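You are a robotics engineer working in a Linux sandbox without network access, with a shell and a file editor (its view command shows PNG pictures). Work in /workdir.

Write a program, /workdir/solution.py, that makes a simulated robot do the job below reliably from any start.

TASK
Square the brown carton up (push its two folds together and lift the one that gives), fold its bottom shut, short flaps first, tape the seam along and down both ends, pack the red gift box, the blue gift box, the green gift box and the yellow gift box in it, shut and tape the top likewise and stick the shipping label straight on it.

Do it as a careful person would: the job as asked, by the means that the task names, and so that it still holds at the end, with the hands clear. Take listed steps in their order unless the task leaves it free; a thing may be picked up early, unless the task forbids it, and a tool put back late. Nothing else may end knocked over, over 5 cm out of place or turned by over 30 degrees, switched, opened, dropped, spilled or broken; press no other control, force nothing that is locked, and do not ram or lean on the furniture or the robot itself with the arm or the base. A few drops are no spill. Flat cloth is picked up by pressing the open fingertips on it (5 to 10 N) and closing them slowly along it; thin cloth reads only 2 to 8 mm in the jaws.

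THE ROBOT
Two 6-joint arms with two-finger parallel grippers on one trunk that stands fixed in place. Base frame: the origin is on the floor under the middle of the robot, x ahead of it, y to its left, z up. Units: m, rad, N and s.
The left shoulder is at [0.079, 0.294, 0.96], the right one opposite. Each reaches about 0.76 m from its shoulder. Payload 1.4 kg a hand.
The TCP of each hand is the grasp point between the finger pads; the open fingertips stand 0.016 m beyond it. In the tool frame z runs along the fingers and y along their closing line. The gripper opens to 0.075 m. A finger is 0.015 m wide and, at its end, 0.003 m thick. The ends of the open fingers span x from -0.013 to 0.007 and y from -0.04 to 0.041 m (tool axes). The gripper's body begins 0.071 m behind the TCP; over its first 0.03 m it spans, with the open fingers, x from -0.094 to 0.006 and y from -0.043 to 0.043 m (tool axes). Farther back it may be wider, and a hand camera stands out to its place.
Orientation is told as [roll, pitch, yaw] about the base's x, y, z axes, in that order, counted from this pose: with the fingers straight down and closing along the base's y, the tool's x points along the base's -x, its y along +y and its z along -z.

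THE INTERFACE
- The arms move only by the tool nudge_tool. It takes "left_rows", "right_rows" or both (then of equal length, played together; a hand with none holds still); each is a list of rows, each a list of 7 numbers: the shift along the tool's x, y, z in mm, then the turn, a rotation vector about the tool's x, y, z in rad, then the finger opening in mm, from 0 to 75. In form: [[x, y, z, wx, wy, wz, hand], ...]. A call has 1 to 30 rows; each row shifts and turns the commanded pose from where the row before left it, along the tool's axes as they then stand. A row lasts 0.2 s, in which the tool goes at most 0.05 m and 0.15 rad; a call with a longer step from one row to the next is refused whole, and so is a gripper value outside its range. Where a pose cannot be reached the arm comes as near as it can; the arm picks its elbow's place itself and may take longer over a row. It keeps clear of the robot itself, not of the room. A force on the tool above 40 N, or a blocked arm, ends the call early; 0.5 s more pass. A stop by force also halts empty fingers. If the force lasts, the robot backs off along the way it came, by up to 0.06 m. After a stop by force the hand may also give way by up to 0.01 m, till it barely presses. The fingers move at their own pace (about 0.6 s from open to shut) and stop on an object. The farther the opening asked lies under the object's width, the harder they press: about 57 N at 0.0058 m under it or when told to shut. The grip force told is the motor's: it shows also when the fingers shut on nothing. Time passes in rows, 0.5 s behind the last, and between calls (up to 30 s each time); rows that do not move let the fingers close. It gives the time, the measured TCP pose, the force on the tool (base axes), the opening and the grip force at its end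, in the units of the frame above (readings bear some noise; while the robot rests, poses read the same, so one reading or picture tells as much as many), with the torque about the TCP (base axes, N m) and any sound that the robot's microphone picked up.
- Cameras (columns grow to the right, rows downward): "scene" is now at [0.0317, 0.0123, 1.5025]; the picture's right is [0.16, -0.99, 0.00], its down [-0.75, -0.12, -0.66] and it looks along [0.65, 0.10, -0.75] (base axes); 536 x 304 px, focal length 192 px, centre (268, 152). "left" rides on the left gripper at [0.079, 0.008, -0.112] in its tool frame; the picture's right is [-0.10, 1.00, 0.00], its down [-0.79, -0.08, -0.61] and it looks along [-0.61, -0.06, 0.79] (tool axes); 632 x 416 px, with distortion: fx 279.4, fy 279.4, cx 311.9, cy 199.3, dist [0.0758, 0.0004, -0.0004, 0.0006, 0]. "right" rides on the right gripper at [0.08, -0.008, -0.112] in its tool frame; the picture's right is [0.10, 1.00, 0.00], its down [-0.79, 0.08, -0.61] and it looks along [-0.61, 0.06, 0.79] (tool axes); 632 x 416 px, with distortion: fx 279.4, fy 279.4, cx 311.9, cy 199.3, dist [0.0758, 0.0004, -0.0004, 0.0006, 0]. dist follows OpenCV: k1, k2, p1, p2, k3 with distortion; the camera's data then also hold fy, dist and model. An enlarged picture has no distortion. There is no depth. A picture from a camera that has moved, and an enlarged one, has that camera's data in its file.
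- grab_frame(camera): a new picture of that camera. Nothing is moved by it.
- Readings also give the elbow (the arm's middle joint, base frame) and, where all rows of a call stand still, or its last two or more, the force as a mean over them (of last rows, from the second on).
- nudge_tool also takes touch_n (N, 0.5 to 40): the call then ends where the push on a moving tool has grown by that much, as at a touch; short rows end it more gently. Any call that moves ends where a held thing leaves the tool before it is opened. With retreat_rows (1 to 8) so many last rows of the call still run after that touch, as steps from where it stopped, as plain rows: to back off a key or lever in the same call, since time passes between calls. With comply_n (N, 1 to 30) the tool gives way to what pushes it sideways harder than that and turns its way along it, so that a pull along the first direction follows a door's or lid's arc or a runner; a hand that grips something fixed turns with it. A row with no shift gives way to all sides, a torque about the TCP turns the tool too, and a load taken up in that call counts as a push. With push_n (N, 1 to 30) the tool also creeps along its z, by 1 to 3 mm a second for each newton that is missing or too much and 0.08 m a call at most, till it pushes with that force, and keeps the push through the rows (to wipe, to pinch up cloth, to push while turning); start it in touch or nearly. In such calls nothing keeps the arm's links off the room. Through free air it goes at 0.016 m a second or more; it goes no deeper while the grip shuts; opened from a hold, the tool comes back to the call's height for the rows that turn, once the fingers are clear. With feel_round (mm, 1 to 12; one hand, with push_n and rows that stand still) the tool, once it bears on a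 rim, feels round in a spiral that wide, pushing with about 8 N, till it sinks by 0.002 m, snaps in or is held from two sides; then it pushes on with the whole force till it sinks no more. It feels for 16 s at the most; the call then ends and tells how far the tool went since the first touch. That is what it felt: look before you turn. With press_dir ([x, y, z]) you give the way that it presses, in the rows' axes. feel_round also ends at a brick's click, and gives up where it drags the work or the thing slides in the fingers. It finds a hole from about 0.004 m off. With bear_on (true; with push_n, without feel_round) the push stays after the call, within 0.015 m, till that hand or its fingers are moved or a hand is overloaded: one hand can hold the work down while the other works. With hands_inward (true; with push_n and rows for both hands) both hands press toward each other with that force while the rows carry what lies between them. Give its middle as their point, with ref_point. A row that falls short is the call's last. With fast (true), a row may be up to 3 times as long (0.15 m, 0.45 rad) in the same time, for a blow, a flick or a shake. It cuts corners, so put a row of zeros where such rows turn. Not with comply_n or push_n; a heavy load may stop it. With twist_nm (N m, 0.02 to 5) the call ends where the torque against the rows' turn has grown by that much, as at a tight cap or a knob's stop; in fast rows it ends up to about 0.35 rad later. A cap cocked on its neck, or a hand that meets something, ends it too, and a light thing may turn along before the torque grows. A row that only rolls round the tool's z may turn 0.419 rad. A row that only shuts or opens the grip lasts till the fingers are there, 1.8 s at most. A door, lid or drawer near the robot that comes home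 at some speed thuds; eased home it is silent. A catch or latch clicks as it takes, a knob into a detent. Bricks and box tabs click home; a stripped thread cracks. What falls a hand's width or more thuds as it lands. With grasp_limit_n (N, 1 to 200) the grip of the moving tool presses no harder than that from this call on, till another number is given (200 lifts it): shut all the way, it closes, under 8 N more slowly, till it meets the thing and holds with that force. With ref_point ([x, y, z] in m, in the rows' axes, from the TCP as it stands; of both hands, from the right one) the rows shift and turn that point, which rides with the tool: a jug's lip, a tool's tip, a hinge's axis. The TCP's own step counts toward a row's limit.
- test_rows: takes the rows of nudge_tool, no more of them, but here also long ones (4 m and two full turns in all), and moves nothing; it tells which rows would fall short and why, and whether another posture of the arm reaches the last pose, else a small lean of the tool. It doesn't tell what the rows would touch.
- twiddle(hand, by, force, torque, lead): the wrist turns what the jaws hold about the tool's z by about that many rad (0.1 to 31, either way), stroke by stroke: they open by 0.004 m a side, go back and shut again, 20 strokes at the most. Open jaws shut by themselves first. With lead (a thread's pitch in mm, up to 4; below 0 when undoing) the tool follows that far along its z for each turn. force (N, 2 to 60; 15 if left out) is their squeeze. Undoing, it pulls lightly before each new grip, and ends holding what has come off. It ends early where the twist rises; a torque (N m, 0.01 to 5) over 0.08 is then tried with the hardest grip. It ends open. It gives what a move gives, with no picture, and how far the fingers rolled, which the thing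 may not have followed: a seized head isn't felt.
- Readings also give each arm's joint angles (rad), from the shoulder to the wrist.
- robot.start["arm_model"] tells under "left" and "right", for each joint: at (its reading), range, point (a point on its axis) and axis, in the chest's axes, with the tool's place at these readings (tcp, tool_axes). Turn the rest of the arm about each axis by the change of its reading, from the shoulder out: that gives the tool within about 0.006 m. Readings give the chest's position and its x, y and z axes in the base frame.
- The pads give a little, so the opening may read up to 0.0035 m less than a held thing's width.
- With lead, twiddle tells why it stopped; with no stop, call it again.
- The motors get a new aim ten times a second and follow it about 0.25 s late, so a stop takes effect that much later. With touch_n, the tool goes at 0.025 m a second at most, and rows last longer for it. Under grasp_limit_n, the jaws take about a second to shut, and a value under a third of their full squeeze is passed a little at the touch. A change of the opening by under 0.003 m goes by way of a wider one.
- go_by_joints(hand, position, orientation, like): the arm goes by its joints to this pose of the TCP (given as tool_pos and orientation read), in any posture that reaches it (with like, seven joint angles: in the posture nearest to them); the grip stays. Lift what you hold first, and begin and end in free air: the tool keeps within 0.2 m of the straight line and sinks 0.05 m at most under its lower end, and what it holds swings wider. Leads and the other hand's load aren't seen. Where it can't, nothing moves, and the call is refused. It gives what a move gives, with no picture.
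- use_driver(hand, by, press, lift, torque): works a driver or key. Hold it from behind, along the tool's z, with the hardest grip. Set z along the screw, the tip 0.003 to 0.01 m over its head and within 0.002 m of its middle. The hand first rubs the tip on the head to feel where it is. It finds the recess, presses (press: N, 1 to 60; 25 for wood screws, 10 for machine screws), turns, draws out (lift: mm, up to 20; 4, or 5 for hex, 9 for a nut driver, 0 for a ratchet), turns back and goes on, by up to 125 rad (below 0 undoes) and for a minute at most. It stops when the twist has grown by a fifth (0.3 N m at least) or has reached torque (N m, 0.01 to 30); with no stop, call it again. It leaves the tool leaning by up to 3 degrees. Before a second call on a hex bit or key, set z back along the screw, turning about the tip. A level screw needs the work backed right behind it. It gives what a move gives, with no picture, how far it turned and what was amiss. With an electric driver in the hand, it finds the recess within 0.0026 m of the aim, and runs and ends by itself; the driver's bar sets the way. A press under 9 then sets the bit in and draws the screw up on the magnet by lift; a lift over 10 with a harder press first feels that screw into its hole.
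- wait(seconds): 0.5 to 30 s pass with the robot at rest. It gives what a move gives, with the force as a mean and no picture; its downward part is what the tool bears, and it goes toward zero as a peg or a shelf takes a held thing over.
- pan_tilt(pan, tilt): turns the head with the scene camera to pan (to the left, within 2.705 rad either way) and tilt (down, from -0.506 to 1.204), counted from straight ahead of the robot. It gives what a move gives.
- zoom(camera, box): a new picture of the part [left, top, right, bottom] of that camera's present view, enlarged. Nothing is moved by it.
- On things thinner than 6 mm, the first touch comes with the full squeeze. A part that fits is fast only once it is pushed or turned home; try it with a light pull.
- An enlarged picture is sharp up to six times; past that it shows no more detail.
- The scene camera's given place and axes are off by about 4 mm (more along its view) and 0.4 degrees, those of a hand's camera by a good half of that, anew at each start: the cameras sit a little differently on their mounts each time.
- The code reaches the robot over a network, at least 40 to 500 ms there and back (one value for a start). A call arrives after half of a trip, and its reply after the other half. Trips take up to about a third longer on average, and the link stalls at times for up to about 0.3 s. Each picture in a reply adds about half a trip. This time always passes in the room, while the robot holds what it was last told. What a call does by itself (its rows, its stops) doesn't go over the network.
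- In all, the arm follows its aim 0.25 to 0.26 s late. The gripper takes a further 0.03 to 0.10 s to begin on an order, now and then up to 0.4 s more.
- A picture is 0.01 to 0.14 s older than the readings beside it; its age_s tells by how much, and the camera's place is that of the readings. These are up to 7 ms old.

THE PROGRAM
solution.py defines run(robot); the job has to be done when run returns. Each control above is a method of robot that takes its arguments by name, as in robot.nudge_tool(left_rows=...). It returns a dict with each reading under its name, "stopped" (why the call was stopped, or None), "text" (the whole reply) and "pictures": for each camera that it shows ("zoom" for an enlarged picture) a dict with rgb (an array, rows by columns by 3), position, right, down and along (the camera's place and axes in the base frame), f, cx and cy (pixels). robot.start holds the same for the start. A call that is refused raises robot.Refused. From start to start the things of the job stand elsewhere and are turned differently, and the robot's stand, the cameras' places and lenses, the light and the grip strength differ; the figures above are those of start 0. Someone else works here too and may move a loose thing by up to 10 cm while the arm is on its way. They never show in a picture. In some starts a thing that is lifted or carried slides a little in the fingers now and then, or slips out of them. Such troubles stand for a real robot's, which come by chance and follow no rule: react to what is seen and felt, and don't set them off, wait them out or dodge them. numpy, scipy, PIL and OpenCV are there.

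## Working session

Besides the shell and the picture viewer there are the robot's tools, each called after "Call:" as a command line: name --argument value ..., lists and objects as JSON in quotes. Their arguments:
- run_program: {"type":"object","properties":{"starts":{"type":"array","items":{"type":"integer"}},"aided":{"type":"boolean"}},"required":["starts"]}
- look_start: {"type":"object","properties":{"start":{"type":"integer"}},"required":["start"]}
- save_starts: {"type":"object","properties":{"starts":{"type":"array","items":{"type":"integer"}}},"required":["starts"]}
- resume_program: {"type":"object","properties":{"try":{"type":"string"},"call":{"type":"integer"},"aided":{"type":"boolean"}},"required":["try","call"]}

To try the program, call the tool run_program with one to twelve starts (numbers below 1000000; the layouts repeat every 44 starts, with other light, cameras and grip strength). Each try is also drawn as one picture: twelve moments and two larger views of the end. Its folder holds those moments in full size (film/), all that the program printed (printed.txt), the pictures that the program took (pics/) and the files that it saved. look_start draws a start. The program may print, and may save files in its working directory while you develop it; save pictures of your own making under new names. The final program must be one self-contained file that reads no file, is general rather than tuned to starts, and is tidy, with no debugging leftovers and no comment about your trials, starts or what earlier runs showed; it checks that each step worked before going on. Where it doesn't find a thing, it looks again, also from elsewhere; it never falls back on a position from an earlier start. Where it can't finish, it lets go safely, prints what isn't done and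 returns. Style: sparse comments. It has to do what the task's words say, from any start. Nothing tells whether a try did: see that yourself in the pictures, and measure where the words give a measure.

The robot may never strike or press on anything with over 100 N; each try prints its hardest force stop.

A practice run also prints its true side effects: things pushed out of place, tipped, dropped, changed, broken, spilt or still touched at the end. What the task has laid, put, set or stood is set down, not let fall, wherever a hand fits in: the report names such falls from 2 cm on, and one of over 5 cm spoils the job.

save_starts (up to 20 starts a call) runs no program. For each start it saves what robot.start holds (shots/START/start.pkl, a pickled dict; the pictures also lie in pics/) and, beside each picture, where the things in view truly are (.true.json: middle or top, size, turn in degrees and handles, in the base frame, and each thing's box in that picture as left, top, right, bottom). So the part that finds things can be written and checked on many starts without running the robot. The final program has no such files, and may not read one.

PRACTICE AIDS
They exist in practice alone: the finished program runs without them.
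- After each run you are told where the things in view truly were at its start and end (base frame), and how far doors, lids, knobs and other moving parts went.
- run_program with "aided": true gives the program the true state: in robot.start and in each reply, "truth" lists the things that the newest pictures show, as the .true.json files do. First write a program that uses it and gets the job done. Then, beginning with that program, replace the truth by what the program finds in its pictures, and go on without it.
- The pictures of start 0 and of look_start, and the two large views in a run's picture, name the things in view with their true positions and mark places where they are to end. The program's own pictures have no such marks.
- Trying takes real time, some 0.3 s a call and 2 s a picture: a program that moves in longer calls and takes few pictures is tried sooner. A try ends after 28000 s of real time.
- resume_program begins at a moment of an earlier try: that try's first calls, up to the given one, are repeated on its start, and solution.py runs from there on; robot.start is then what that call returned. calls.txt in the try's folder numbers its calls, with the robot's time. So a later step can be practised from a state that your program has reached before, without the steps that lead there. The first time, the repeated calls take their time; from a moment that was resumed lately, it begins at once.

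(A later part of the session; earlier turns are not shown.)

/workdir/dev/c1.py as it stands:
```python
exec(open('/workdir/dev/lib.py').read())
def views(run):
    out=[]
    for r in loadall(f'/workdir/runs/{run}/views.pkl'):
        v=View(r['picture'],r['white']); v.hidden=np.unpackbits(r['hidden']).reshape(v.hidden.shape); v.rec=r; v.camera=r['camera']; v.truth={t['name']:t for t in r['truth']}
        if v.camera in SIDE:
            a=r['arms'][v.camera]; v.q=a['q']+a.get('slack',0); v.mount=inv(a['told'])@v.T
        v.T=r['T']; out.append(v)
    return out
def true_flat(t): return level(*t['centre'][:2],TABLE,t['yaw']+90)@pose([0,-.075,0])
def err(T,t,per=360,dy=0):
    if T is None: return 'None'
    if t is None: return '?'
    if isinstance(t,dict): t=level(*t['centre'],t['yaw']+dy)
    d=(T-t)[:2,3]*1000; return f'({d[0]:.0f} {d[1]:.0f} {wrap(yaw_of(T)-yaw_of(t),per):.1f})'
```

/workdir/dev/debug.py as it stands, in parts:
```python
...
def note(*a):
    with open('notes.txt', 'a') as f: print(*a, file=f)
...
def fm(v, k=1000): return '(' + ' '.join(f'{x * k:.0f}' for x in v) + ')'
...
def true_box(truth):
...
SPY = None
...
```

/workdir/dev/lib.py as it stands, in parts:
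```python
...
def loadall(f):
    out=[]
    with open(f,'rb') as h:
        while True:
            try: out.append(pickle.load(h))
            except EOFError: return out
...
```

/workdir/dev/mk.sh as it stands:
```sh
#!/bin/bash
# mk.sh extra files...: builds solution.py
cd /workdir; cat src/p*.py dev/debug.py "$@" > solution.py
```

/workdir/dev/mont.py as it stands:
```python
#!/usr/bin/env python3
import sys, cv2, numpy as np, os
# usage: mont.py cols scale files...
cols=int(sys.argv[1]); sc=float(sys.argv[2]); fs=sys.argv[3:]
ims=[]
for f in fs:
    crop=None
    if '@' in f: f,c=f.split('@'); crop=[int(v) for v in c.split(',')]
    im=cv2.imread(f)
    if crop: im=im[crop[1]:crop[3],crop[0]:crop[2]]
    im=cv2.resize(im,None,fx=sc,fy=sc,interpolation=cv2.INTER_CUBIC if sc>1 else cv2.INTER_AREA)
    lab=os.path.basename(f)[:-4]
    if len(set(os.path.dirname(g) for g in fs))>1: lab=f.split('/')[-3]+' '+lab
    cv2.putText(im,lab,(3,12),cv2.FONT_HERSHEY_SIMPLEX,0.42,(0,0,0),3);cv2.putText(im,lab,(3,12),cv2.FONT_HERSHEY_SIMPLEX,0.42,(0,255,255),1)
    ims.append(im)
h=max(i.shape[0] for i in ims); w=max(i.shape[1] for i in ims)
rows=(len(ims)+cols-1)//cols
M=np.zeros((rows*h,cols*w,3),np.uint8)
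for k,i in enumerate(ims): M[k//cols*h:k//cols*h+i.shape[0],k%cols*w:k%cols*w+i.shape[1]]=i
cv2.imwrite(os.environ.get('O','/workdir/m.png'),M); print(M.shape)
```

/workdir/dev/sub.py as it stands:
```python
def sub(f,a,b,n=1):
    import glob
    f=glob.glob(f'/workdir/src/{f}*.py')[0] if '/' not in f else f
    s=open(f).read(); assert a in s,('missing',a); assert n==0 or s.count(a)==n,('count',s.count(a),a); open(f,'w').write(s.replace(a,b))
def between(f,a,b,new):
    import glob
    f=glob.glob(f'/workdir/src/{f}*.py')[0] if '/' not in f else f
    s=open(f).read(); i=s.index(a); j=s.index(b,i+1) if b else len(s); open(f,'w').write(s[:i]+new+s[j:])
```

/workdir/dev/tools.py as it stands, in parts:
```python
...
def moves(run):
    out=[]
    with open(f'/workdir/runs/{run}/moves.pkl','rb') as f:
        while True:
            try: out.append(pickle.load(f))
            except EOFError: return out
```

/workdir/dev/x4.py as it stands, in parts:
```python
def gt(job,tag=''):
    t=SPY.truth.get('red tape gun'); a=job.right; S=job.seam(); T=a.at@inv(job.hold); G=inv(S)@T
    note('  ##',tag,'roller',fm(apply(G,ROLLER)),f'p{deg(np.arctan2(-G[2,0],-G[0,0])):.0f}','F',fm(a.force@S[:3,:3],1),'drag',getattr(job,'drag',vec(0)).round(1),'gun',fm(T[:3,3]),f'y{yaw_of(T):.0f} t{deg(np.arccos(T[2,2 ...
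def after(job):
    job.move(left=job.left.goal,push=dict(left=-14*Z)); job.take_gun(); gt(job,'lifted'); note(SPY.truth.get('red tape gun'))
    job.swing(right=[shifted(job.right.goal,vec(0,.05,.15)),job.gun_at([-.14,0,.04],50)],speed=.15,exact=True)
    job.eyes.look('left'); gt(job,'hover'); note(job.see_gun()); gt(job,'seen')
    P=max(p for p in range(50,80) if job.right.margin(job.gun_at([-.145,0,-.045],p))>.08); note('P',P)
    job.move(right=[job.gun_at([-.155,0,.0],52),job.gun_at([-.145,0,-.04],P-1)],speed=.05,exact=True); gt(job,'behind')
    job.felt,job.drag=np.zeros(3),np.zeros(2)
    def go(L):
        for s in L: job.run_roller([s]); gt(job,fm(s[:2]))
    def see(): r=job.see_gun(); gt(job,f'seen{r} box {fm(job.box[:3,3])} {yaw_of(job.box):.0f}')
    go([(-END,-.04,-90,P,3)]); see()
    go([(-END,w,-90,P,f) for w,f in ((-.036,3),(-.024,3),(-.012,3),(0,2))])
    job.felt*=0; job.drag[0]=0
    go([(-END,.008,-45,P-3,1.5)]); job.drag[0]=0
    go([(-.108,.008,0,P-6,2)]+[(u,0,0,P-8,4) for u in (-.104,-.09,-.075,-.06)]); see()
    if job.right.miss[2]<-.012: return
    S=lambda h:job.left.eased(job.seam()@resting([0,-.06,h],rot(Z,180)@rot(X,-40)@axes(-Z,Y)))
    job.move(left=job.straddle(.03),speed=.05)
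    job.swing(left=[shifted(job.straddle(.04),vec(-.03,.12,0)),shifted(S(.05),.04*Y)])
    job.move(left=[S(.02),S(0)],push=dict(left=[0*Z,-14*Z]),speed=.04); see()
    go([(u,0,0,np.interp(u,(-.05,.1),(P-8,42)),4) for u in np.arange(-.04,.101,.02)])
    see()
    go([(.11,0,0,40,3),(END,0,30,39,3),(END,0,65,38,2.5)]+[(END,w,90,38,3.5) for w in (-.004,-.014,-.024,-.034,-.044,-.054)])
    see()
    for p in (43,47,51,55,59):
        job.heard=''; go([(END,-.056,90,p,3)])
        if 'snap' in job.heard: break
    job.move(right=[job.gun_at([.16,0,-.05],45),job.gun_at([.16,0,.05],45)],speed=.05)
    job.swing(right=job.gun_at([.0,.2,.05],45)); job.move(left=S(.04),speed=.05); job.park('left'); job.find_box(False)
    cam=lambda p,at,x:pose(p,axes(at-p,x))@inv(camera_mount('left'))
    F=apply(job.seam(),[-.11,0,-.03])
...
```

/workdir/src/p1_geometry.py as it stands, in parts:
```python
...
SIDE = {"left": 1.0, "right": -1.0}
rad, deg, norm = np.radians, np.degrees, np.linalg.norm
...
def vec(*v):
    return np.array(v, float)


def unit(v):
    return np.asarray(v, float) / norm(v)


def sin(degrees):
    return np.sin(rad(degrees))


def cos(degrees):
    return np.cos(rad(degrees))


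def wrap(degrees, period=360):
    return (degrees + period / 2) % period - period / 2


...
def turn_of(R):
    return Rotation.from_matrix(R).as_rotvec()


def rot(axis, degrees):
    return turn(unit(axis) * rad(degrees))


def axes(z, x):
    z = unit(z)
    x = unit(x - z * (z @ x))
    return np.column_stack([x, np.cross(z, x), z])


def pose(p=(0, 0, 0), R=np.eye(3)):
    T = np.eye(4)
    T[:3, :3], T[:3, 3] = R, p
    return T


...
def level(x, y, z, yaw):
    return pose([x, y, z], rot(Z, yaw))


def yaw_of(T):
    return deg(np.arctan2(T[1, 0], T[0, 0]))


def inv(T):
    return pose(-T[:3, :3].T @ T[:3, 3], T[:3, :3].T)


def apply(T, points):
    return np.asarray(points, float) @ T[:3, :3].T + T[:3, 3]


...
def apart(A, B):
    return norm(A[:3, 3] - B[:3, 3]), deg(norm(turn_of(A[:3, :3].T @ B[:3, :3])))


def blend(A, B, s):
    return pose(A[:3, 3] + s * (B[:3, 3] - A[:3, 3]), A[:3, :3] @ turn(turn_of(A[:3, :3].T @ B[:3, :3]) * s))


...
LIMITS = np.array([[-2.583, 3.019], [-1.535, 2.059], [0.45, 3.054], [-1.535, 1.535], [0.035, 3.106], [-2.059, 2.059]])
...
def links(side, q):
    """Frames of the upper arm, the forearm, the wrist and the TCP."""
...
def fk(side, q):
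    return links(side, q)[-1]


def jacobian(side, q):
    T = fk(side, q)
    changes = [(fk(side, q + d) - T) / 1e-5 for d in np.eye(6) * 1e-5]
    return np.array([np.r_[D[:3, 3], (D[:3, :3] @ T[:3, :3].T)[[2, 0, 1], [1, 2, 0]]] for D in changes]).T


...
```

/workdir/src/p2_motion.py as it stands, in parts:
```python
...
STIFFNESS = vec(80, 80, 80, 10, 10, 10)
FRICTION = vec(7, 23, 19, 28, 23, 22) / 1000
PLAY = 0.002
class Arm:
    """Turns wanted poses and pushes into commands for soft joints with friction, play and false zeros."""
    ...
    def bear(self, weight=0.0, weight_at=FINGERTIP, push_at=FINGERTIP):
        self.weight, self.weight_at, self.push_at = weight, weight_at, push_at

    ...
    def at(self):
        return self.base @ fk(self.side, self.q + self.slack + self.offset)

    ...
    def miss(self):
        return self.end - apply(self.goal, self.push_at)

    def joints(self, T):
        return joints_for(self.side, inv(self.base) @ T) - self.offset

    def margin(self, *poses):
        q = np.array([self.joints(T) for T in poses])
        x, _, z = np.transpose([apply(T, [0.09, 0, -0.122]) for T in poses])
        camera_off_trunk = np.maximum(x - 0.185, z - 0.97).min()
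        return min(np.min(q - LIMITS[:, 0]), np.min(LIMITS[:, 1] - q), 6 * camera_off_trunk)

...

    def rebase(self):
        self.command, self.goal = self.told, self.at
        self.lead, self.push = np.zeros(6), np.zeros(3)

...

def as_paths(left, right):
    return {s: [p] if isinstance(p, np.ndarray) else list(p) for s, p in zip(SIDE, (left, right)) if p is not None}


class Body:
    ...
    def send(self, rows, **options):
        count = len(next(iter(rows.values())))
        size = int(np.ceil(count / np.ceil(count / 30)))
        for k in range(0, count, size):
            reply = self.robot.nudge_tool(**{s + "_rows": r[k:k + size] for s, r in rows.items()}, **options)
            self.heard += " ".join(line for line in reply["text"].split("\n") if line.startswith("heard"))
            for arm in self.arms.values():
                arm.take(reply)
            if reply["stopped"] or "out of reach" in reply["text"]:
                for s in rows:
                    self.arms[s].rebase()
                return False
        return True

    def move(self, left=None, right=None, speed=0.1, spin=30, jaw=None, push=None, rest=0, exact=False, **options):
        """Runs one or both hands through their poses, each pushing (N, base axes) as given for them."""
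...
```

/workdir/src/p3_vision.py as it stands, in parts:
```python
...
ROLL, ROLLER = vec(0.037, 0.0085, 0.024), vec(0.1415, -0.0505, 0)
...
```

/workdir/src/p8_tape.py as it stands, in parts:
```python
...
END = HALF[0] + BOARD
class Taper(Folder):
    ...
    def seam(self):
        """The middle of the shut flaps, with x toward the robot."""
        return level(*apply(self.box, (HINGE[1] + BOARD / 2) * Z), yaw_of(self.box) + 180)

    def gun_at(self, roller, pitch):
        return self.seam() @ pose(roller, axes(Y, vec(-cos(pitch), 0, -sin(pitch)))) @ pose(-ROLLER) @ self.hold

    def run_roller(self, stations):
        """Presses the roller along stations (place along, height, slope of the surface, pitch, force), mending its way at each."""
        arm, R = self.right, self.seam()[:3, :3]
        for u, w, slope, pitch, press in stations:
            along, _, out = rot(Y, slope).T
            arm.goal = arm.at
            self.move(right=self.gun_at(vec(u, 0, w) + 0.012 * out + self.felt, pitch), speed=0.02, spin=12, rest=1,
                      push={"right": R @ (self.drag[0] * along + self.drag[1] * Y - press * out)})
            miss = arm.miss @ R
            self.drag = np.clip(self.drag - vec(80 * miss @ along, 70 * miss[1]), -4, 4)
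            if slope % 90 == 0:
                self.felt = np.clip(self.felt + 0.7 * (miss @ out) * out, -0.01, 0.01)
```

```bash
cd /workdir && python3 - <<'E'
import sys; sys.path.insert(0,'dev')
from sub import *
sub('p2','FRICTION = vec(7, 23, 19, 28, 23, 22) / 1000','FRICTION = vec(6.5, 7, 7, 24, 19, 15) / 1000')
between('p2','    def rebase','def as_paths','''    def rebase(self, slack=True):
        self.command, self.goal = self.told if slack else self.aim(self.q, self.push), self.at
        if slack:
            self.lead, self.push = np.zeros(6), np.zeros(3)

    def give(self, q, push):
        R = fk(self.side, q)[:3, :3]
        lift = self.weight * Z
        wrench = np.r_[push + lift, np.cross(R @ self.push_at, push) + np.cross(R @ self.weight_at, lift)]
        return jacobian(self.side, q).T @ wrench / STIFFNESS if wrench.any() else np.zeros(6)

    def aim(self, q, push):
        """The command for these joint angles. The friction of shoulder and elbow grows with what they bear."""
        upper, *frames = links(self.side, q)
        reach = np.array([(T - upper)[:3, 3] for T in frames]) @ np.cross(upper[:3, 1], Z)
        give = self.give(q, push)
        borne = vec(0, reach @ [0.15, 0.19, 0.07] - give[1], 0.07 - give[2], 0, 0, 0)
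        return fk(self.side, np.clip(q + give + self.lead * (FRICTION + 0.19 * abs(borne)), LIMITS[:, 0] + 0.01, LIMITS[:, 1] - 0.01))

    def row(self, T, push, relax=False):
        q = self.joints(T)
        step = q - self.joints(self.goal)
        self.lead = np.zeros(6) if relax else np.clip(self.lead + np.clip(step / 0.003, -0.7, 0.7), -1, 1)
        d = inv(self.command) @ self.aim(q, push)
        d = blend(np.eye(4), d, 1 / max(1.0, norm(d[:3, 3]) / 0.049, norm(turn_of(d[:3, :3])) / 0.148))
        self.command, self.goal, self.push = self.command @ d, T, push
        return [*(d[:3, 3] * 1000).tolist(), *turn_of(d[:3, :3]).tolist(), self.jaw]


''')
sub('p2','self.arms[s].rebase()','self.arms[s].rebase("is now the measured" in reply["text"])')
s=open('dev/x4.py').read()
a=s.index("    go([(-END,w,-90"); b=s.index("    if job.right.miss")
s=s[:a]+'''    go([(-END,w,-90,P,f) for w,f in ((-.036,3),(-.024,3),(-.012,3),(0,2.5))])
    job.felt*=0
    go([(-END,.012,-90,P,1.5),(-END+.003,.022,-90,P,.5)]); job.drag[0]=0; job.felt*=0
    go([(-.108,.008,0,P,0)]); job.felt*=0; job.drag[0]=0
    go([(u,0,0,P-2,4) for u in (-.104,-.09,-.075,-.06)]); see()
'''+s[b:]
open('dev/x4.py','w').write(s)
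E
cat > dev/n.sh <<'E'
cd /workdir; R=$(ls -d runs/* | tail -1); grep -v "^ #.*run_roller\|take_gun\|^{" $R/notes.txt | sed 's/ gun (.*//; s/ t\[.*//; s/t180 w9. //' | cut -c1-160 | tail -n +${1:-1}
E
chmod +x dev/n.sh; dev/mk.sh dev/x4.py
```

```text
(no output)
```

Call:
resume_program --try "035_start1" --call 231 --aided true

```text
start 1: the program crashed; ended at 512 s after 18 calls; force stops 0; side effects: parcel back bottom is still touched; parcel front bottom is still touched; parcel gun is still touched; picture: runs/038_start1/film.png
truly, at the start (base frame, m): brown carton middle [0.46, -0.015, 0.742], turned -90.0 degrees; red gift box middle [0.641, 0.076, 0.756], turned -118.0 degrees; brown carton inside top [0.42, -0.015, 0.818], turned -90.0 degrees; blue gift box middle [0.428, 0.309, 0.756], turned 133.0 degrees; green gift box middle [0.363, 0.186, 0.756], turned -14.0 degrees; yellow gift box middle [0.493, 0.156, 0.756], turned -106.0 degrees; shipping label middle [0.68, -0.37, 0.815], turned -90.0 degrees; brown carton back bottom flap middle [0.376, -0.165, 0.751], turned to 0.0 degrees (shut 90.0, open 0.0); brown carton front bottom flap middle [0.376, -0.015, 0.742], turned to 0.0 degrees (shut 90.0, open 0.0); brown carton left bottom flap middle [0.38, 0.02, 0.748], turned to 0.0 degrees (shut 90.0, open 0.0); brown carton back wall middle [0.46, -0.165, 0.751], turned to 178.0 degrees (shut 90.0, open 0.0); brown carton left wall middle [0.46, 0.02, 0.748], turned to 2.0 degrees (shut 90.0, open 0.0); brown carton back top flap middle [0.544, -0.165, 0.751], turned to 0.0 degrees (shut 90.0, open 0.0); brown carton front top flap middle [0.544, -0.015, 0.742], turned to 0.0 degrees (shut 90.0, open 0.0); brown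 carton left top flap middle [0.54, 0.02, 0.748], turned to 0.0 degrees (shut 90.0, open 0.0)
truly, at the end (base frame, m): brown carton middle [0.353, 0.055, 0.861], turned -148.0 degrees; red gift box middle [0.552, 0.451, 0.756], turned -92.0 degrees; brown carton inside top [0.394, -0.01, 0.901], turned -148.0 degrees; blue gift box middle [0.428, 0.309, 0.756], turned 133.0 degrees; green gift box middle [0.353, 0.45, 0.756], turned -91.0 degrees; yellow gift box middle [0.55, 0.336, 0.756], turned -150.0 degrees; shipping label middle [0.68, -0.37, 0.815], turned -90.0 degrees; brown carton right bottom flap middle [0.334, -0.046, 0.904], turned to 89.4 degrees (shut 90.0, open 0.0); brown carton back bottom flap middle [0.423, -0.043, 0.926], turned to 61.3 degrees (shut 90.0, open 0.0); brown carton front bottom flap middle [0.373, 0.023, 0.914], turned to 79.1 degrees (shut 90.0, open 0.0); red tape gun middle [0.49, 0.045, 1.043], turned 46.0 degrees; brown carton right wall middle [0.302, -0.068, 0.861], turned to 92.3 degrees (shut 90.0, open 0.0); brown carton back wall middle [0.44, -0.072, 0.861], turned to 87.7 degrees (shut 90.0, open 0.0); brown carton left bottom flap middle [0.46, 0.029, 0.904], turned to 88.9 degrees (shut 90.0, open 0.0); brown carton right top flap middle [0.302, -0.068, 0.782], turned to -0.0 degrees (shut 90.0, open 0.0); brown carton left wall middle [0.492, 0.051, 0.862], turned to 92.3 degrees (shut 90.0, open 0.0)
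truly, parts that move: brown carton back bottom flap turns from 90 (shut) to 0 (open) degrees: 0 at the start, 0 to 89.8 on the way, 61.3 at the end; brown carton front bottom flap turns from 90 (shut) to 0 (open) degrees: 0 at the start, 0 to 90.3 on the way, 79.1 at the end; brown carton left bottom flap turns from 90 (shut) to 0 (open) degrees: 0 at the start, 0 to 89 on the way, 88.9 at the end; brown carton back wall turns from 90 (shut) to 0 (open) degrees: 178 at the start, 87.6 to 178 on the way, 87.7 at the end; brown carton left wall turns from 90 (shut) to 0 (open) degrees: 2 at the start, 2 to 92.3 on the way, 92.3 at the end; brown carton back top flap turns from 90 (shut) to 0 (open) degrees: 0 at the start, 0 to 0 on the way, 0 at the end; brown carton front top flap turns from 90 (shut) to 0 (open) degrees: 0 at the start, 0 to 2.3 on the way, 1 at the end; brown carton left top flap turns from 90 (shut) to 0 (open) degrees: 0 at the start, 0 to 0 on the way, 0 at the end
Traceback (most recent call last):
  File "solution.py", line 1366, in run
    note(f'== end @{SPY.calls} {SPY.time:.0f}s'); after(job)
                                                  ~~~~~^^^^^
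  File "solution.py", line 1413, in after
    go([(-END,.012,-90,P,1.5),(-END+.003,.022,-90,P,.5)]); job.drag[0]=0; job.felt*=0
    ~~^^^^^^^^^^^^^^^^^^^^^^^^^^^^^^^^^^^^^^^^^^^^^^^^^^^
  File "solution.py", line 1408, in go
    for s in L: job.run_roller([s]); gt(job,fm(s[:2]))
                ~~~~~~~~~~~~~~^^^^^
  File "solution.py", line 1275, in run_roller
    self.move(right=self.gun_at(vec(u, 0, w) + 0.012 * out + self.felt, pitch), speed=0.02, spin=12, rest=1,
    ~~~~~~~~~^^^^^^^^^^^^^^^^^^^^^^^^^^^^^^^^^^^^^^^^^^^^^^^^^^^^^^^^^^^^^^^^^^^^^^^^^^^^^^^^^^^^^^^^^^^^^^^
  File "solution.py", line 341, in move
    raise Trouble(f"the {s} hand cannot reach its work")
<run_path>.Trouble: the right hand cannot reach its work
```

```bash
cd /workdir && dev/n.sh 6; R=$(ls -d runs/* | tail -1); python3 dev/mont.py 3 0.8 $(ls $R/pics/*.png | tail -9)
```

```text
  ## lifted roller (2 523 -47) p1 F (-0 0 -5) drag [0.]
 #240 500s after:1402 r(534 55 943) e(-8 6 -5) F(-0 -0 -5) w22 B(416 -13 861) y25 b[- 89 81 66]
  ## hover roller (-135 -9 35) p51 F (0 0 -5) drag [0.]
(True, True)
  ## seen roller (-134 -13 35) p51 F (0 0 -5) drag [0.]
P 62
 #243 503s after:1405 r(537 58 863) e(-10 6 -5) F(-1 -1 -5) w22 B(417 -13 861) y25 b[89 89 81 66]
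  ## behind roller (-138 -10 -45) p62 F (1 0 -5) drag [0.]
  ## (-114 -40) roller (-124 -11 -43) p63 F (-9 0 -2) drag [0.2 0.7]
  ## seen(True, True) box (410 -9 861) 26 roller (-128 -4 -44) p63 F (-9 0 -2) drag [0.2 0.7]
  ## (-114 -36) roller (-117 -5 -40) p64 F (-4 -1 -5) drag [0.6 1.1]
  ## (-114 -24) roller (-111 -4 -27) p64 F (-4 -1 -4) drag [0.8 1.3]
  ## (-114 -12) roller (-108 -1 -15) p64 F (-3 -1 -6) drag [1.  1.4]
  ## (-114 0) roller (-108 -1 -5) p64 F (3 -2 -6) drag [1.4 1.4]
(666, 1518, 3)
```

View /workdir/m.png

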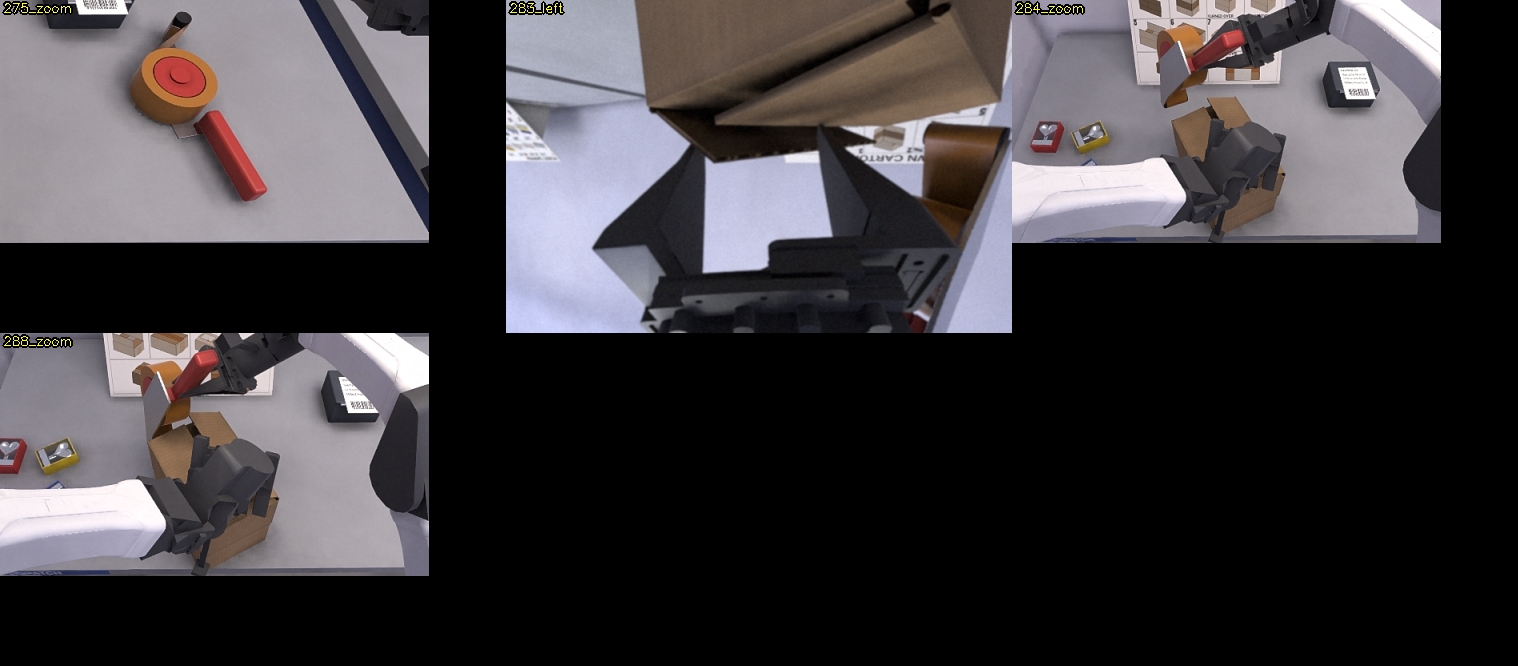

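```bash
cd /workdir && head -14 runs/038_start1/notes.txt | cut -c1-220; ls runs/03[678]_start1/*.pkl; tail -3 runs/038_start1/notes.txt
```

```text
resumed /workdir/runs/035_start1/state_478.90_0.355.pkl 478.9
== end @231 479s
   > stopped in row 2 (left hand): the arm was blocked (hand on something outside); the commanded pose is now the measured one
 #232 480s after:1401 l(366 -52 924) e(0 0 0) F(0 0 3) w75 B(416 -13 861) y25 t180 w92 b[- 90 85 76] t[- -0 2 -]
   found tape gun (485 -476 769) 11
 #234 484s take_gun:1240 r(447 -490 824) e(-2 11 -5) F(0 0 -1) w60 B(416 -13 861) y25 t180 w92 b[- 89 83 71] t[- -0 2 -]
 #235 487s take_gun:1241 r(443 -486 749) e(-7 15 0) F(-5 2 8) w60 B(416 -13 861) y25 t180 w92 b[- 89 82 70] t[- -0 2 -]
 #236 488s take_gun:1242 r(443 -486 749) e(-7 15 0) F(-4 2 7) w60 B(416 -13 861) y25 t180 w92 b[- 89 82 69] t[- -0 2 -]
 #237 490s take_gun:1242 r(443 -487 749) e(-7 14 0) F(-3 2 6) w60 B(416 -13 861) y25 t180 w92 b[- 89 82 69] t[- -0 2 -]
 #238 491s take_gun:1243 r(445 -491 750) e(-4 10 1) F(-0 0 1) w22 B(416 -13 861) y25 t180 w92 b[- 89 82 68]
 #239 493s take_gun:1245 r(631 -486 861) e(-3 13 -8) F(0 -0 -5) w22 B(416 -13 861) y25 t180 w92 b[- 89 82 68]
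  ## lifted roller (2 523 -47) p1 F (-0 0 -5) drag [0.] gun (483 -465 863) y12 t1 low849 | ('(484 -467 843)', 11.0, 13, 0.778)
{'name': 'red tape gun', 'centre': [0.484, -0.467, 0.843], 'size': [0.307, 0.125, 0.058], 'yaw': 11.0, 'tilt': 13, 'foot_top_z': [0.778, 0.908], 'handles': [[0.398, -0.501, 0.863]]}
 #240 500s after:1402 r(534 55 943) e(-8 6 -5) F(-0 -0 -5) w22 B(416 -13 861) y25 t180 w92 b[- 89 81 66]
runs/036_start1/moves.pkl
runs/036_start1/views.pkl
runs/037_start1/moves.pkl
runs/037_start1/views.pkl
runs/038_start1/moves.pkl
runs/038_start1/views.pkl
  ## (-114 -12) roller (-108 -1 -15) p64 F (-3 -1 -6) drag [1.  1.4] gun (491 33 1042) y26 t90 low881 | ('(491 45 1034)', 46.0, 99, 0.866)
 #249 512s run_roller:1275 r(506 40 904) e(-7 -3 -5) F(-4 1 -6) w22 B(396 -8 861) y33 t180 w92 b[89 89 79 61]
  ## (-114 0) roller (-108 -1 -5) p64 F (3 -2 -6) drag [1.4 1.4] gun (490 33 1053) y26 t90 low892 | ('(490 45 1043)', 46.0, 99, 0.876)
```

```bash
cd /workdir && grep -l blocked runs/*/notes.txt runs/*/printed.txt; grep -h -B1 -A1 blocked runs/0[012]*/notes.txt runs/03[0-5]*/notes.txt | cut -c1-200 | head -30; OMP_NUM_THREADS=1 python3 - <<'E'
exec(open('dev/c1.py').read())
for r in ('037_start1','038_start1'):
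    m=loadall(f'runs/{r}/moves.pkl')[0]; print(np.array(m['rows']['left']).round(3)); a=m['arms']['left']; print(apart(a['command'],a['told']))
for m in loadall('runs/035_start1/moves.pkl'):
    for s in m['rows']:
        a=m['arms'][s]; d=apart(a['command'],a['told'])
        if d[0]>.03: print(m['call'],m['by'],s,np.round(d,3),norm(np.array(m['rows'][s])[:,:3],axis=1).round()[:9])
E
```

```text
runs/010_start2/notes.txt
runs/011_start2/notes.txt
runs/026_start2/notes.txt
runs/038_start1/notes.txt
 t26.1 r (370 -162 843) e(14 -118 -51)(-31 -3 -5) F(-2 -2 0) w0.0
   > stopped in row 3 (right hand): the arm was blocked (hand on something outside); the commanded pose is now the measured one
## 80 bw 178, lw 2, rw 2
--
 t23.7 r (356 -177 762) e(-1 4 -4)(1 1 -0) F(0 -2 -0) w0.0
   > stopped in row 4 (left hand): the arm was blocked (hand on something outside); the commanded pose is now the measured one
## 35 bw 178, in [0.319, 0.09, 0.819] y-90, lw 2, rw 2
--
 t50.8 r (353 -175 761) e(-4 3 -6)(0 1 -0) F(0 -2 -1) w0.0
   > stopped in row 4 (left hand): the arm was blocked (hand on something outside); the commanded pose is now the measured one
## 35 bw 178, in [0.319, 0.091, 0.819] y-90, lw 2, rw 2
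--
 t76.4 r (356 -174 768) e(-1 3 -4)(0 1 -0) F(-0 -2 -1) w0.0
   > stopped in row 6 (left hand): the arm was blocked (hand on something outside); the commanded pose is now the measured one
## 30 bw 177, in [0.32, 0.092, 0.818] y-90, lw 3, rw 3
--
 t167.5 r (400 -109 852) e(-17 -50 -66)(-11 10 -6) F(-1 -3 -1) w0.0
   > stopped in row 10 (left hand): the arm was blocked; the commanded pose is now the measured one
## both bbf 11, btf 5, fbf 20, lbf 84, lw 89, rbf 80, rtf 0
[[13.069  3.483  1.822 -0.01   0.043  0.019 75.   ]
 [12.966  3.435  1.872 -0.01   0.043  0.019 75.   ]]
(np.float64(0.1170814942076958), np.float64(23.02402630078976))
[[ 7.277  1.668 -1.392 -0.     0.032  0.01  75.   ]
 [11.68   3.137  1.314 -0.009  0.04   0.017 75.   ]]
(np.float64(0.0), np.float64(0.0))
106 pick:923 left [0.038 3.335] [28. 21. 15. 15.]
109 put:931 left [0.035 3.578] [16.  0.  0.]
132 bring_flat:1000 left [0.043 4.194] [14. 14. 14. 14.  0.  0.]
132 bring_flat:1000 right [0.034 2.777] [13. 12. 12. 12.  0.  0.]
133 bring_flat:1001 left [0.036 6.184] [8. 8. 7. 6. 6. 0. 0.]
133 bring_flat:1001 right [0.036 6.12 ] [6. 6. 7. 9. 9. 0. 0.]
138 bring_flat:1000 left [0.042 4.379] [14. 14. 14. 14.  0.  0.]
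138 bring_flat:1000 right [0.034 2.731] [12. 12. 12. 12.  0.  0.]
139 bring_flat:1001 left [0.033 5.693] [7. 7. 6. 4. 3. 0. 0.]
139 bring_flat:1001 right [0.032 4.711] [5. 6. 6. 6. 6. 0. 0.]
144 bring_flat:1000 left [0.041 4.167] [14. 14. 14. 14.  0.  0.]
144 bring_flat:1000 right [0.034 2.862] [12. 12. 12. 12.  0.  0.]
150 bring_flat:1000 left [0.041 4.206] [14. 14. 14. 14.  0.  0.]
150 bring_flat:1000 right [0.034 3.094] [12. 12. 12. 12.  0.  0.]
156 bring_flat:1000 left [0.041 4.097] [14. 14. 14. 14.  0.  0.]
156 bring_flat:1000 right [0.033 2.844] [12. 12. 12. 12.  0.  0.]
162 bring_flat:1000 left [0.041 4.19 ] [14. 14. 14. 14.  0.  0.]
162 bring_flat:1000 right [0.034 2.896] [12. 12. 12. 12.  0.  0.]
169 raise_fold:1021 left [0.049 7.423] [ 6.  7.  7.  4. 13. 13. 13.]
171 raise_fold:1024 left [0.045 4.67 ] [13. 11.  9.  9.  9.  8.  8.  3.  3.]
171 raise_fold:1024 right [0.059 9.127] [17. 17. 15. 15. 15. 15. 14.  4.  4.]
172 raise_fold:1024 left [0.046 5.452] [5. 5. 5. 3. 3. 3. 3. 2. 2.]
173 raise_fold:1024 left [0.049 6.491] [1. 1. 1. 1. 1. 1. 0. 0. 0.]
178 overbend:1035 left [0.03  2.921] [ 6.  7.  8.  9. 12. 12.  6.  0.  0.]
185 roll:1085 left [ 0.044 10.856] [13. 13. 13. 13.  0.  0.]
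185 roll:1085 right [ 0.046 10.513] [13. 13. 12. 12.  0.  0.]
186 roll:1086 left [ 0.04  10.163] [ 9.  9. 14. 13.  9.  8.  8.  8.  6.]
186 roll:1086 right [0.042 9.295] [ 9.  9. 14. 13. 10.  8.  8.  8.  6.]
212 fold_long_flap:1148 right [0.062 9.946] [28. 28. 27.]
213 fold_long_flap:1149 right [0.068 8.823] [10. 10.  9.  3.  3.  3.  3.  3.  3.]
217 fold_long_flap:1149 right [0.035 5.86 ] [5. 5. 5. 4. 4. 4. 5. 5. 0.]
219 fold_long_flaps:1162 right [0.058 9.031] [13. 13. 12. 10. 15. 15. 14. 14.]
222 fold_long_flap:1148 left [ 0.07  13.875] [32. 31. 30.]
224 fold_long_flap:1149 left [0.043 7.928] [11. 11. 10.  4.  4.  4.  4.  4.  4.]
227 fold_long_flaps:1168 left [ 0.091 17.433] [17. 17. 17. 15. 14. 14. 14. 14. 14.]
```

```bash
cd /workdir && python3 - <<'E'
import sys; sys.path.insert(0,'dev')
from sub import *
between('p2','            if reply["stopped"] or','                return False','''            if reply["stopped"] or "out of reach" in reply["text"]:
                slack = "is now the measured" in reply["text"]
                for s in SIDE if slack else rows:
                    self.arms[s].rebase(slack)
''')
sub('dev/x4.py','job.move(left=job.left.goal,push=dict(left=-14*Z)); ','')
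sub('dev/x4.py','for s in L: job.run_roller([s]);','for s in L: s=list(s); s[3]=max([p for p in range(30,int(s[3])+1) if job.right.margin(job.gun_at([s[0]-.012*(s[2]<0),0,s[1]+.012*(s[2]==0)],p))>.08],default=s[3]) if s[0]<0 else s[3]; job.run_roller([s]);')
E
dev/mk.sh dev/x4.py
```

```text
(no output)
```

Call:
resume_program --try "035_start1" --call 231 --aided true

```text
start 1: the program ran to its end; ended at 520 s after 23 calls; force stops 0; side effects: parcel back bottom is still touched; parcel front bottom is still touched; parcel gun is still touched; picture: runs/039_start1/film.png
truly, at the start (base frame, m): brown carton middle [0.46, -0.015, 0.742], turned -90.0 degrees; red gift box middle [0.641, 0.076, 0.756], turned -118.0 degrees; brown carton inside top [0.42, -0.015, 0.818], turned -90.0 degrees; blue gift box middle [0.428, 0.309, 0.756], turned 133.0 degrees; green gift box middle [0.363, 0.186, 0.756], turned -14.0 degrees; yellow gift box middle [0.493, 0.156, 0.756], turned -106.0 degrees; shipping label middle [0.68, -0.37, 0.815], turned -90.0 degrees; brown carton back bottom flap middle [0.376, -0.165, 0.751], turned to 0.0 degrees (shut 90.0, open 0.0); brown carton front bottom flap middle [0.376, -0.015, 0.742], turned to 0.0 degrees (shut 90.0, open 0.0); brown carton left bottom flap middle [0.38, 0.02, 0.748], turned to 0.0 degrees (shut 90.0, open 0.0); brown carton back wall middle [0.46, -0.165, 0.751], turned to 178.0 degrees (shut 90.0, open 0.0); brown carton left wall middle [0.46, 0.02, 0.748], turned to 2.0 degrees (shut 90.0, open 0.0); brown carton back top flap middle [0.544, -0.165, 0.751], turned to 0.0 degrees (shut 90.0, open 0.0); brown carton front top flap middle [0.544, -0.015, 0.742], turned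 to 0.0 degrees (shut 90.0, open 0.0); brown carton left top flap middle [0.54, 0.02, 0.748], turned to 0.0 degrees (shut 90.0, open 0.0)
truly, at the end (base frame, m): brown carton middle [0.333, 0.04, 0.861], turned -156.0 degrees; red gift box middle [0.552, 0.451, 0.756], turned -92.0 degrees; brown carton inside top [0.364, -0.03, 0.901], turned -156.0 degrees; blue gift box middle [0.428, 0.309, 0.756], turned 133.0 degrees; green gift box middle [0.353, 0.45, 0.756], turned -91.0 degrees; yellow gift box middle [0.55, 0.336, 0.756], turned -150.0 degrees; shipping label middle [0.68, -0.37, 0.815], turned -90.0 degrees; brown carton back bottom flap middle [0.383, -0.064, 0.908], turned to 89.0 degrees (shut 90.0, open 0.0); brown carton front bottom flap middle [0.348, 0.005, 0.907], turned to 90.3 degrees (shut 90.0, open 0.0); brown carton right bottom flap middle [0.298, -0.058, 0.903], turned to 90.0 degrees (shut 90.0, open 0.0); red tape gun middle [0.464, -0.002, 1.035], turned 23.0 degrees; brown carton back wall middle [0.398, -0.099, 0.861], turned to 88.7 degrees (shut 90.0, open 0.0); brown carton left bottom flap middle [0.433, -0.001, 0.903], turned to 90.0 degrees (shut 90.0, open 0.0); brown carton right wall middle [0.263, -0.075, 0.861], turned to 91.3 degrees (shut 90.0, open 0.0); brown carton left wall middle [0.468, 0.015, 0.861], turned to 91.3 degrees (shut 90.0, open 0.0); brown carton front top flap middle [0.334, 0.039, 0.778], turned to 1.8 degrees (shut 90.0, open 0.0)
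truly, parts that move: brown carton back bottom flap turns from 90 (shut) to 0 (open) degrees: 0 at the start, 0 to 89.8 on the way, 89 at the end; brown carton front bottom flap turns from 90 (shut) to 0 (open) degrees: 0 at the start, 0 to 90.3 on the way, 90.3 at the end; brown carton left bottom flap turns from 90 (shut) to 0 (open) degrees: 0 at the start, 0 to 90 on the way, 90 at the end; brown carton back wall turns from 90 (shut) to 0 (open) degrees: 178 at the start, 88.4 to 178 on the way, 88.7 at the end; brown carton left wall turns from 90 (shut) to 0 (open) degrees: 2 at the start, 2 to 91.6 on the way, 91.3 at the end; brown carton back top flap turns from 90 (shut) to 0 (open) degrees: 0 at the start, 0 to 0 on the way, 0 at the end; brown carton front top flap turns from 90 (shut) to 0 (open) degrees: 0 at the start, 0 to 2.3 on the way, 1.8 at the end; brown carton left top flap turns from 90 (shut) to 0 (open) degrees: 0 at the start, 0 to 0 on the way, 0 at the end
```

```bash
cd /workdir && dev/n.sh 6; R=$(ls -d runs/* | tail -1); python3 dev/mont.py 3 0.8 $(ls $R/pics/*.png | tail -9)
```

```text
  ## hover roller (-135 4 28) p51 F (1 -0 -4) drag [0.]
(True, True)
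  ## seen roller (-134 6 28) p52 F (1 -0 -4) drag [0.]
P 63
 #240 499s after:1406 r(546 46 862) e(-0 -6 -6) F(-3 -0 -5) w22 B(417 -13 861) y25 b[90 90 90 90]
  ## behind roller (-143 5 -46) p63 F (3 -1 -5) drag [0.]
  ## (-114 -40) roller (-131 3 -46) p63 F (-11 1 -2) drag [ 0.5 -0.2]
  ## seen(True, True) box (414 -10 861) 25 roller (-132 7 -47) p63 F (-11 0 -2) drag [ 0.5 -0.2]
  ## (-114 -36) roller (-128 5 -39) p64 F (3 -2 -5) drag [ 0.7 -0.5]
  ## (-114 -24) roller (-127 3 -34) p64 F (-0 -1 -4) drag [ 1.6 -0.7]
  ## (-114 -12) roller (-124 -6 -13) p64 F (-5 1 -3) drag [ 1.6 -0.3]
  ## (-114 0) roller (-122 -7 4) p62 F (-7 2 -3) drag [1.3 0.2]
  ## (-114 12) roller (-117 -7 13) p62 F (-2 -0 -5) drag [1.3 0.7]
  ## (-110 22) roller (-113 0 19) p61 F (-7 2 -1) drag [1.5 0.6]
  ## (-108 8) roller (-114 4 18) p60 F (3 -1 -6) drag [0.5 0.3]
  ## (-104 0) roller (-121 11 -11) p60 F (-9 1 -3) drag [ 1.4 -0.5]
  ## (-90 0) roller (-117 15 -14) p58 F (-9 0 -2) drag [ 3.5 -1.5]
  ## (-75 0) roller (-82 13 -17) p61 F (-11 1 -2) drag [ 4.  -2.4]
  ## (-60 0) roller (-60 9 -18) p63 F (-10 4 -3) drag [ 4. -3.]
  ## seen(True, True) box (364 -27 861) 24 roller (-113 13 -17) p62 F (-10 3 -3) drag [ 4. -3.]
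(666, 1518, 3)
```

View /workdir/m.png

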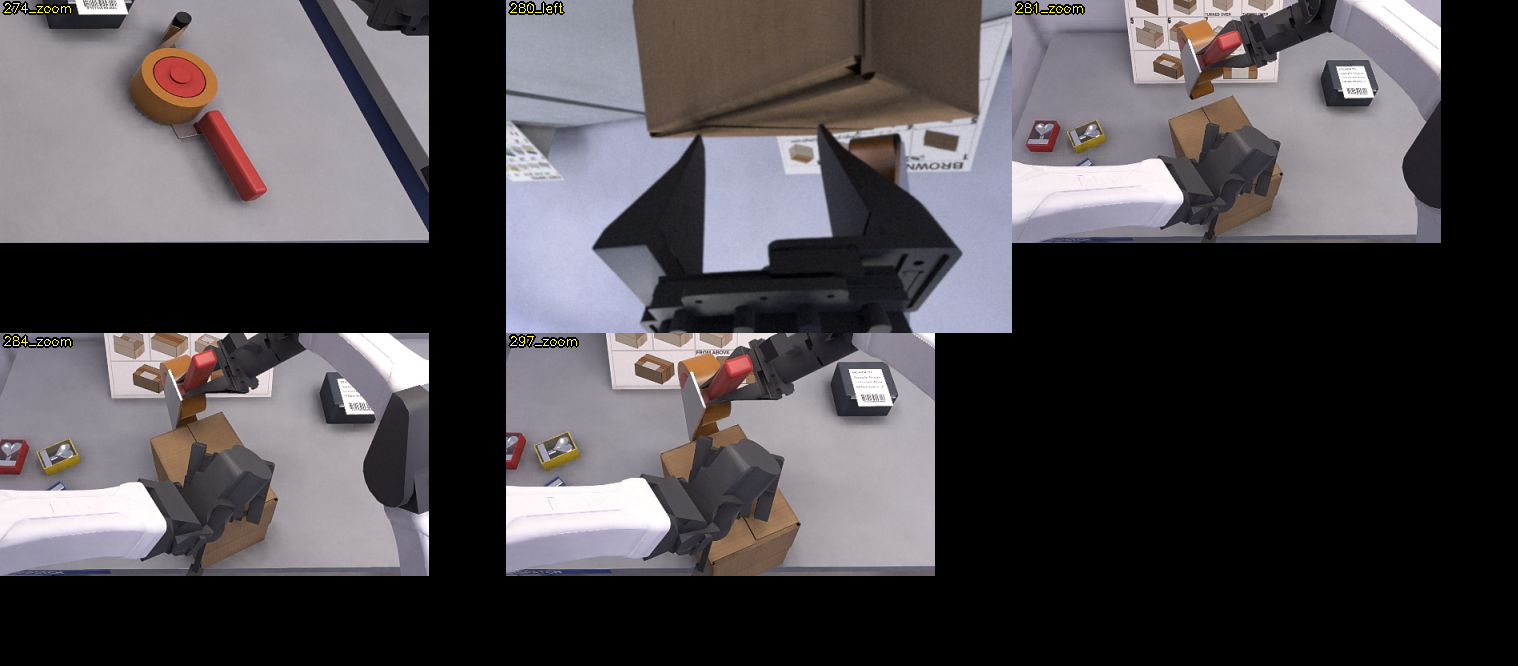

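```bash
cd /workdir && OMP_NUM_THREADS=1 python3 - <<'E'
exec(open('dev/c1.py').read())
f=lambda v,k=1000:' '.join(f'{x*k:4.0f}' for x in v)
for m in loadall(f'runs/039_start1/moves.pkl')[6:]:
    a=Arm.__new__(Arm); a.__dict__=m['arms']['left']; r=Arm.__new__(Arm); r.__dict__=m['arms']['right']; T={t['name']:t for t in m['truth']}
    g=T['red tape gun']; c=np.array(g['centre']); h=np.array(g['handles'][0]); z=vec(sin(g['yaw'])*sin(g['tilt']),-cos(g['yaw'])*sin(g['tilt']),cos(g['tilt']))
    G=pose(c,axes(z,c-h)@rot(Z,-10.8)); B=T['brown carton inside']; S=level(*B['top'][:2],.9083,B['yaw'])
    print(m['call'],'L',f(a.end),f(a.force,1),'box',f(B['top'][:2]),B['yaw'],'true roller',f(apply(inv(S)@G,ROLLER)),'belief-true',f((r.end-apply(G,ROLLER))@S[:3,:3]))
E
```

```text
Traceback (most recent call last):
  File "<stdin>", line 6, in <module>
KeyError: 'brown carton inside'
```

```bash
cd /workdir && cat >> dev/debug.py <<'E'
def true_gun(truth):
    g={t['name']:t for t in truth}.get('red tape gun')
    if g:
        c=np.array(g['centre']); z=vec(sin(g['yaw'])*sin(g['tilt']),-cos(g['yaw'])*sin(g['tilt']),cos(g['tilt']))
        d=c-g['handles'][0]; up=deg(np.arcsin(d[2]/norm(d)))-10.8*sin(g['tilt']); x=vec(cos(g['yaw'])*cos(up),sin(g['yaw'])*cos(up),sin(up))
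        side=unit(np.cross(x,Z)); k=np.clip(cos(g['tilt'])/cos(up),-1,1)
        return pose(c,axes(side*np.sqrt(1-k*k)+np.cross(side,x)*k,x))
def true_seam(truth):
    B=true_box(truth)
    return None if B is None else level(*B[:2,3],B[2,3]+.04725,wrap(yaw_of(B)-30,180)+210)
E
OMP_NUM_THREADS=1 python3 - <<'E'
exec(open('dev/c1.py').read()); exec(open('dev/debug.py').read())
f=lambda v,k=1000:' '.join(f'{x*k:4.0f}' for x in v)
for m in loadall(f'runs/039_start1/moves.pkl')[7:]:
    a=Arm.__new__(Arm); a.__dict__=m['arms']['left']; r=Arm.__new__(Arm); r.__dict__=m['arms']['right']
    G=true_gun(m['truth']); S=true_seam(m['truth'])
    print(m['call'],'L',f(a.end),f(a.force,1),'box',f(S[:2,3]),'true roller',f(apply(inv(S)@G,ROLLER)),'belief-true',f((r.end-apply(G,ROLLER))@S[:3,:3]))
E
```

```text
243 L  361  -46  916    0   -1   14 box  416  -13 true roller -131   11  -47 belief-true    3  -10    7
244 L  361  -46  916    1    0   13 box  416  -13 true roller -130    8  -42 belief-true    4   -8    7
245 L  361  -46  916    1   -1   14 box  416  -13 true roller -125    0  -24 belief-true    1   -9   11
246 L  361  -46  916    0   -1   14 box  416  -13 true roller -126    0   -5 belief-true    4  -10    9
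247 L  361  -46  916    0    0   14 box  416  -13 true roller -120   -0    5 belief-true    3  -10    8
248 L  361  -46  916   -1    0   14 box  416  -13 true roller -115    6   10 belief-true    3   -9    8
249 L  361  -46  916    0    0   14 box  416  -13 true roller -117    9    9 belief-true    3   -7    9
250 L  361  -46  916   -0   -0   14 box  416  -13 true roller -126   18  -18 belief-true    5   -9    7
251 L  361  -46  916   -0   -0   14 box  416  -13 true roller -126   20  -19 belief-true    9   -9    5
252 L  361  -46  916    1    0   13 box  386  -24 true roller -126   17  -20 belief-true   12   -7    3
253 L  361  -47  916    0   -0   12 box  365  -30 true roller -126   16  -22 belief-true   13   -6    3
```

```bash
cd /workdir && python3 - <<'E'
import sys; sys.path.insert(0,'dev')
from sub import *
sub('p8','vec(80 * miss @ along, 70 * miss[1]), -4, 4','vec(50 * miss @ along, 35 * miss[1]), -2.5, 2.5')
s=open('dev/x4.py').read()
s='''def gt(job,tag=''):
    t=SPY.last.get('truth',[]); a=job.right; S=job.seam(); G=inv(S)@a.at@inv(job.hold); g,s=true_gun(t),true_seam(t)
    note('  ##',tag,fm(apply(G,ROLLER)),f'p{deg(np.arctan2(-G[2,0],-G[0,0])):.0f}','d',fm(getattr(job,'drag',vec(0)),10),'|',fm(apply(inv(s)@g,ROLLER)) if g is not None and s is not None else '')
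'''+s[s.index('def after'):]
a=s.index("    go([(-END,-.04,-90"); b=s.index("    if job.right.miss")
s=s[:a]+'''    job.felt=vec(.003,-.004,.006)
    go([(-END,w,-90,P,f) for w,f in ((-.04,5),(-.032,5),(-.022,5),(-.012,5),(-.004,3))])
    go([(-END,.02,-90,P,0)]); job.drag[0]=0; job.felt=vec(.003,-.004,.006)
    go([(-.097,.008,0,P,0)]); job.drag[0]=0; job.felt=vec(.003,-.004,.006)
    go([(u,0,0,P-2,5.5) for u in (-.097,-.085,-.072,-.06)]); see()
'''+s[b:]
s=s.replace("42)),4)","42)),5.5)").replace("(.11,0,0,40,3),(END,0,30,39,3),(END,0,65,38,2.5)","(.108,0,0,40,4),(END,0,45,39,1)").replace("38,3.5)","38,5)").replace("90,p,3)","90,p,4)")
open('dev/x4.py','w').write(s)
E
dev/mk.sh dev/x4.py
```

```text
(no output)
```

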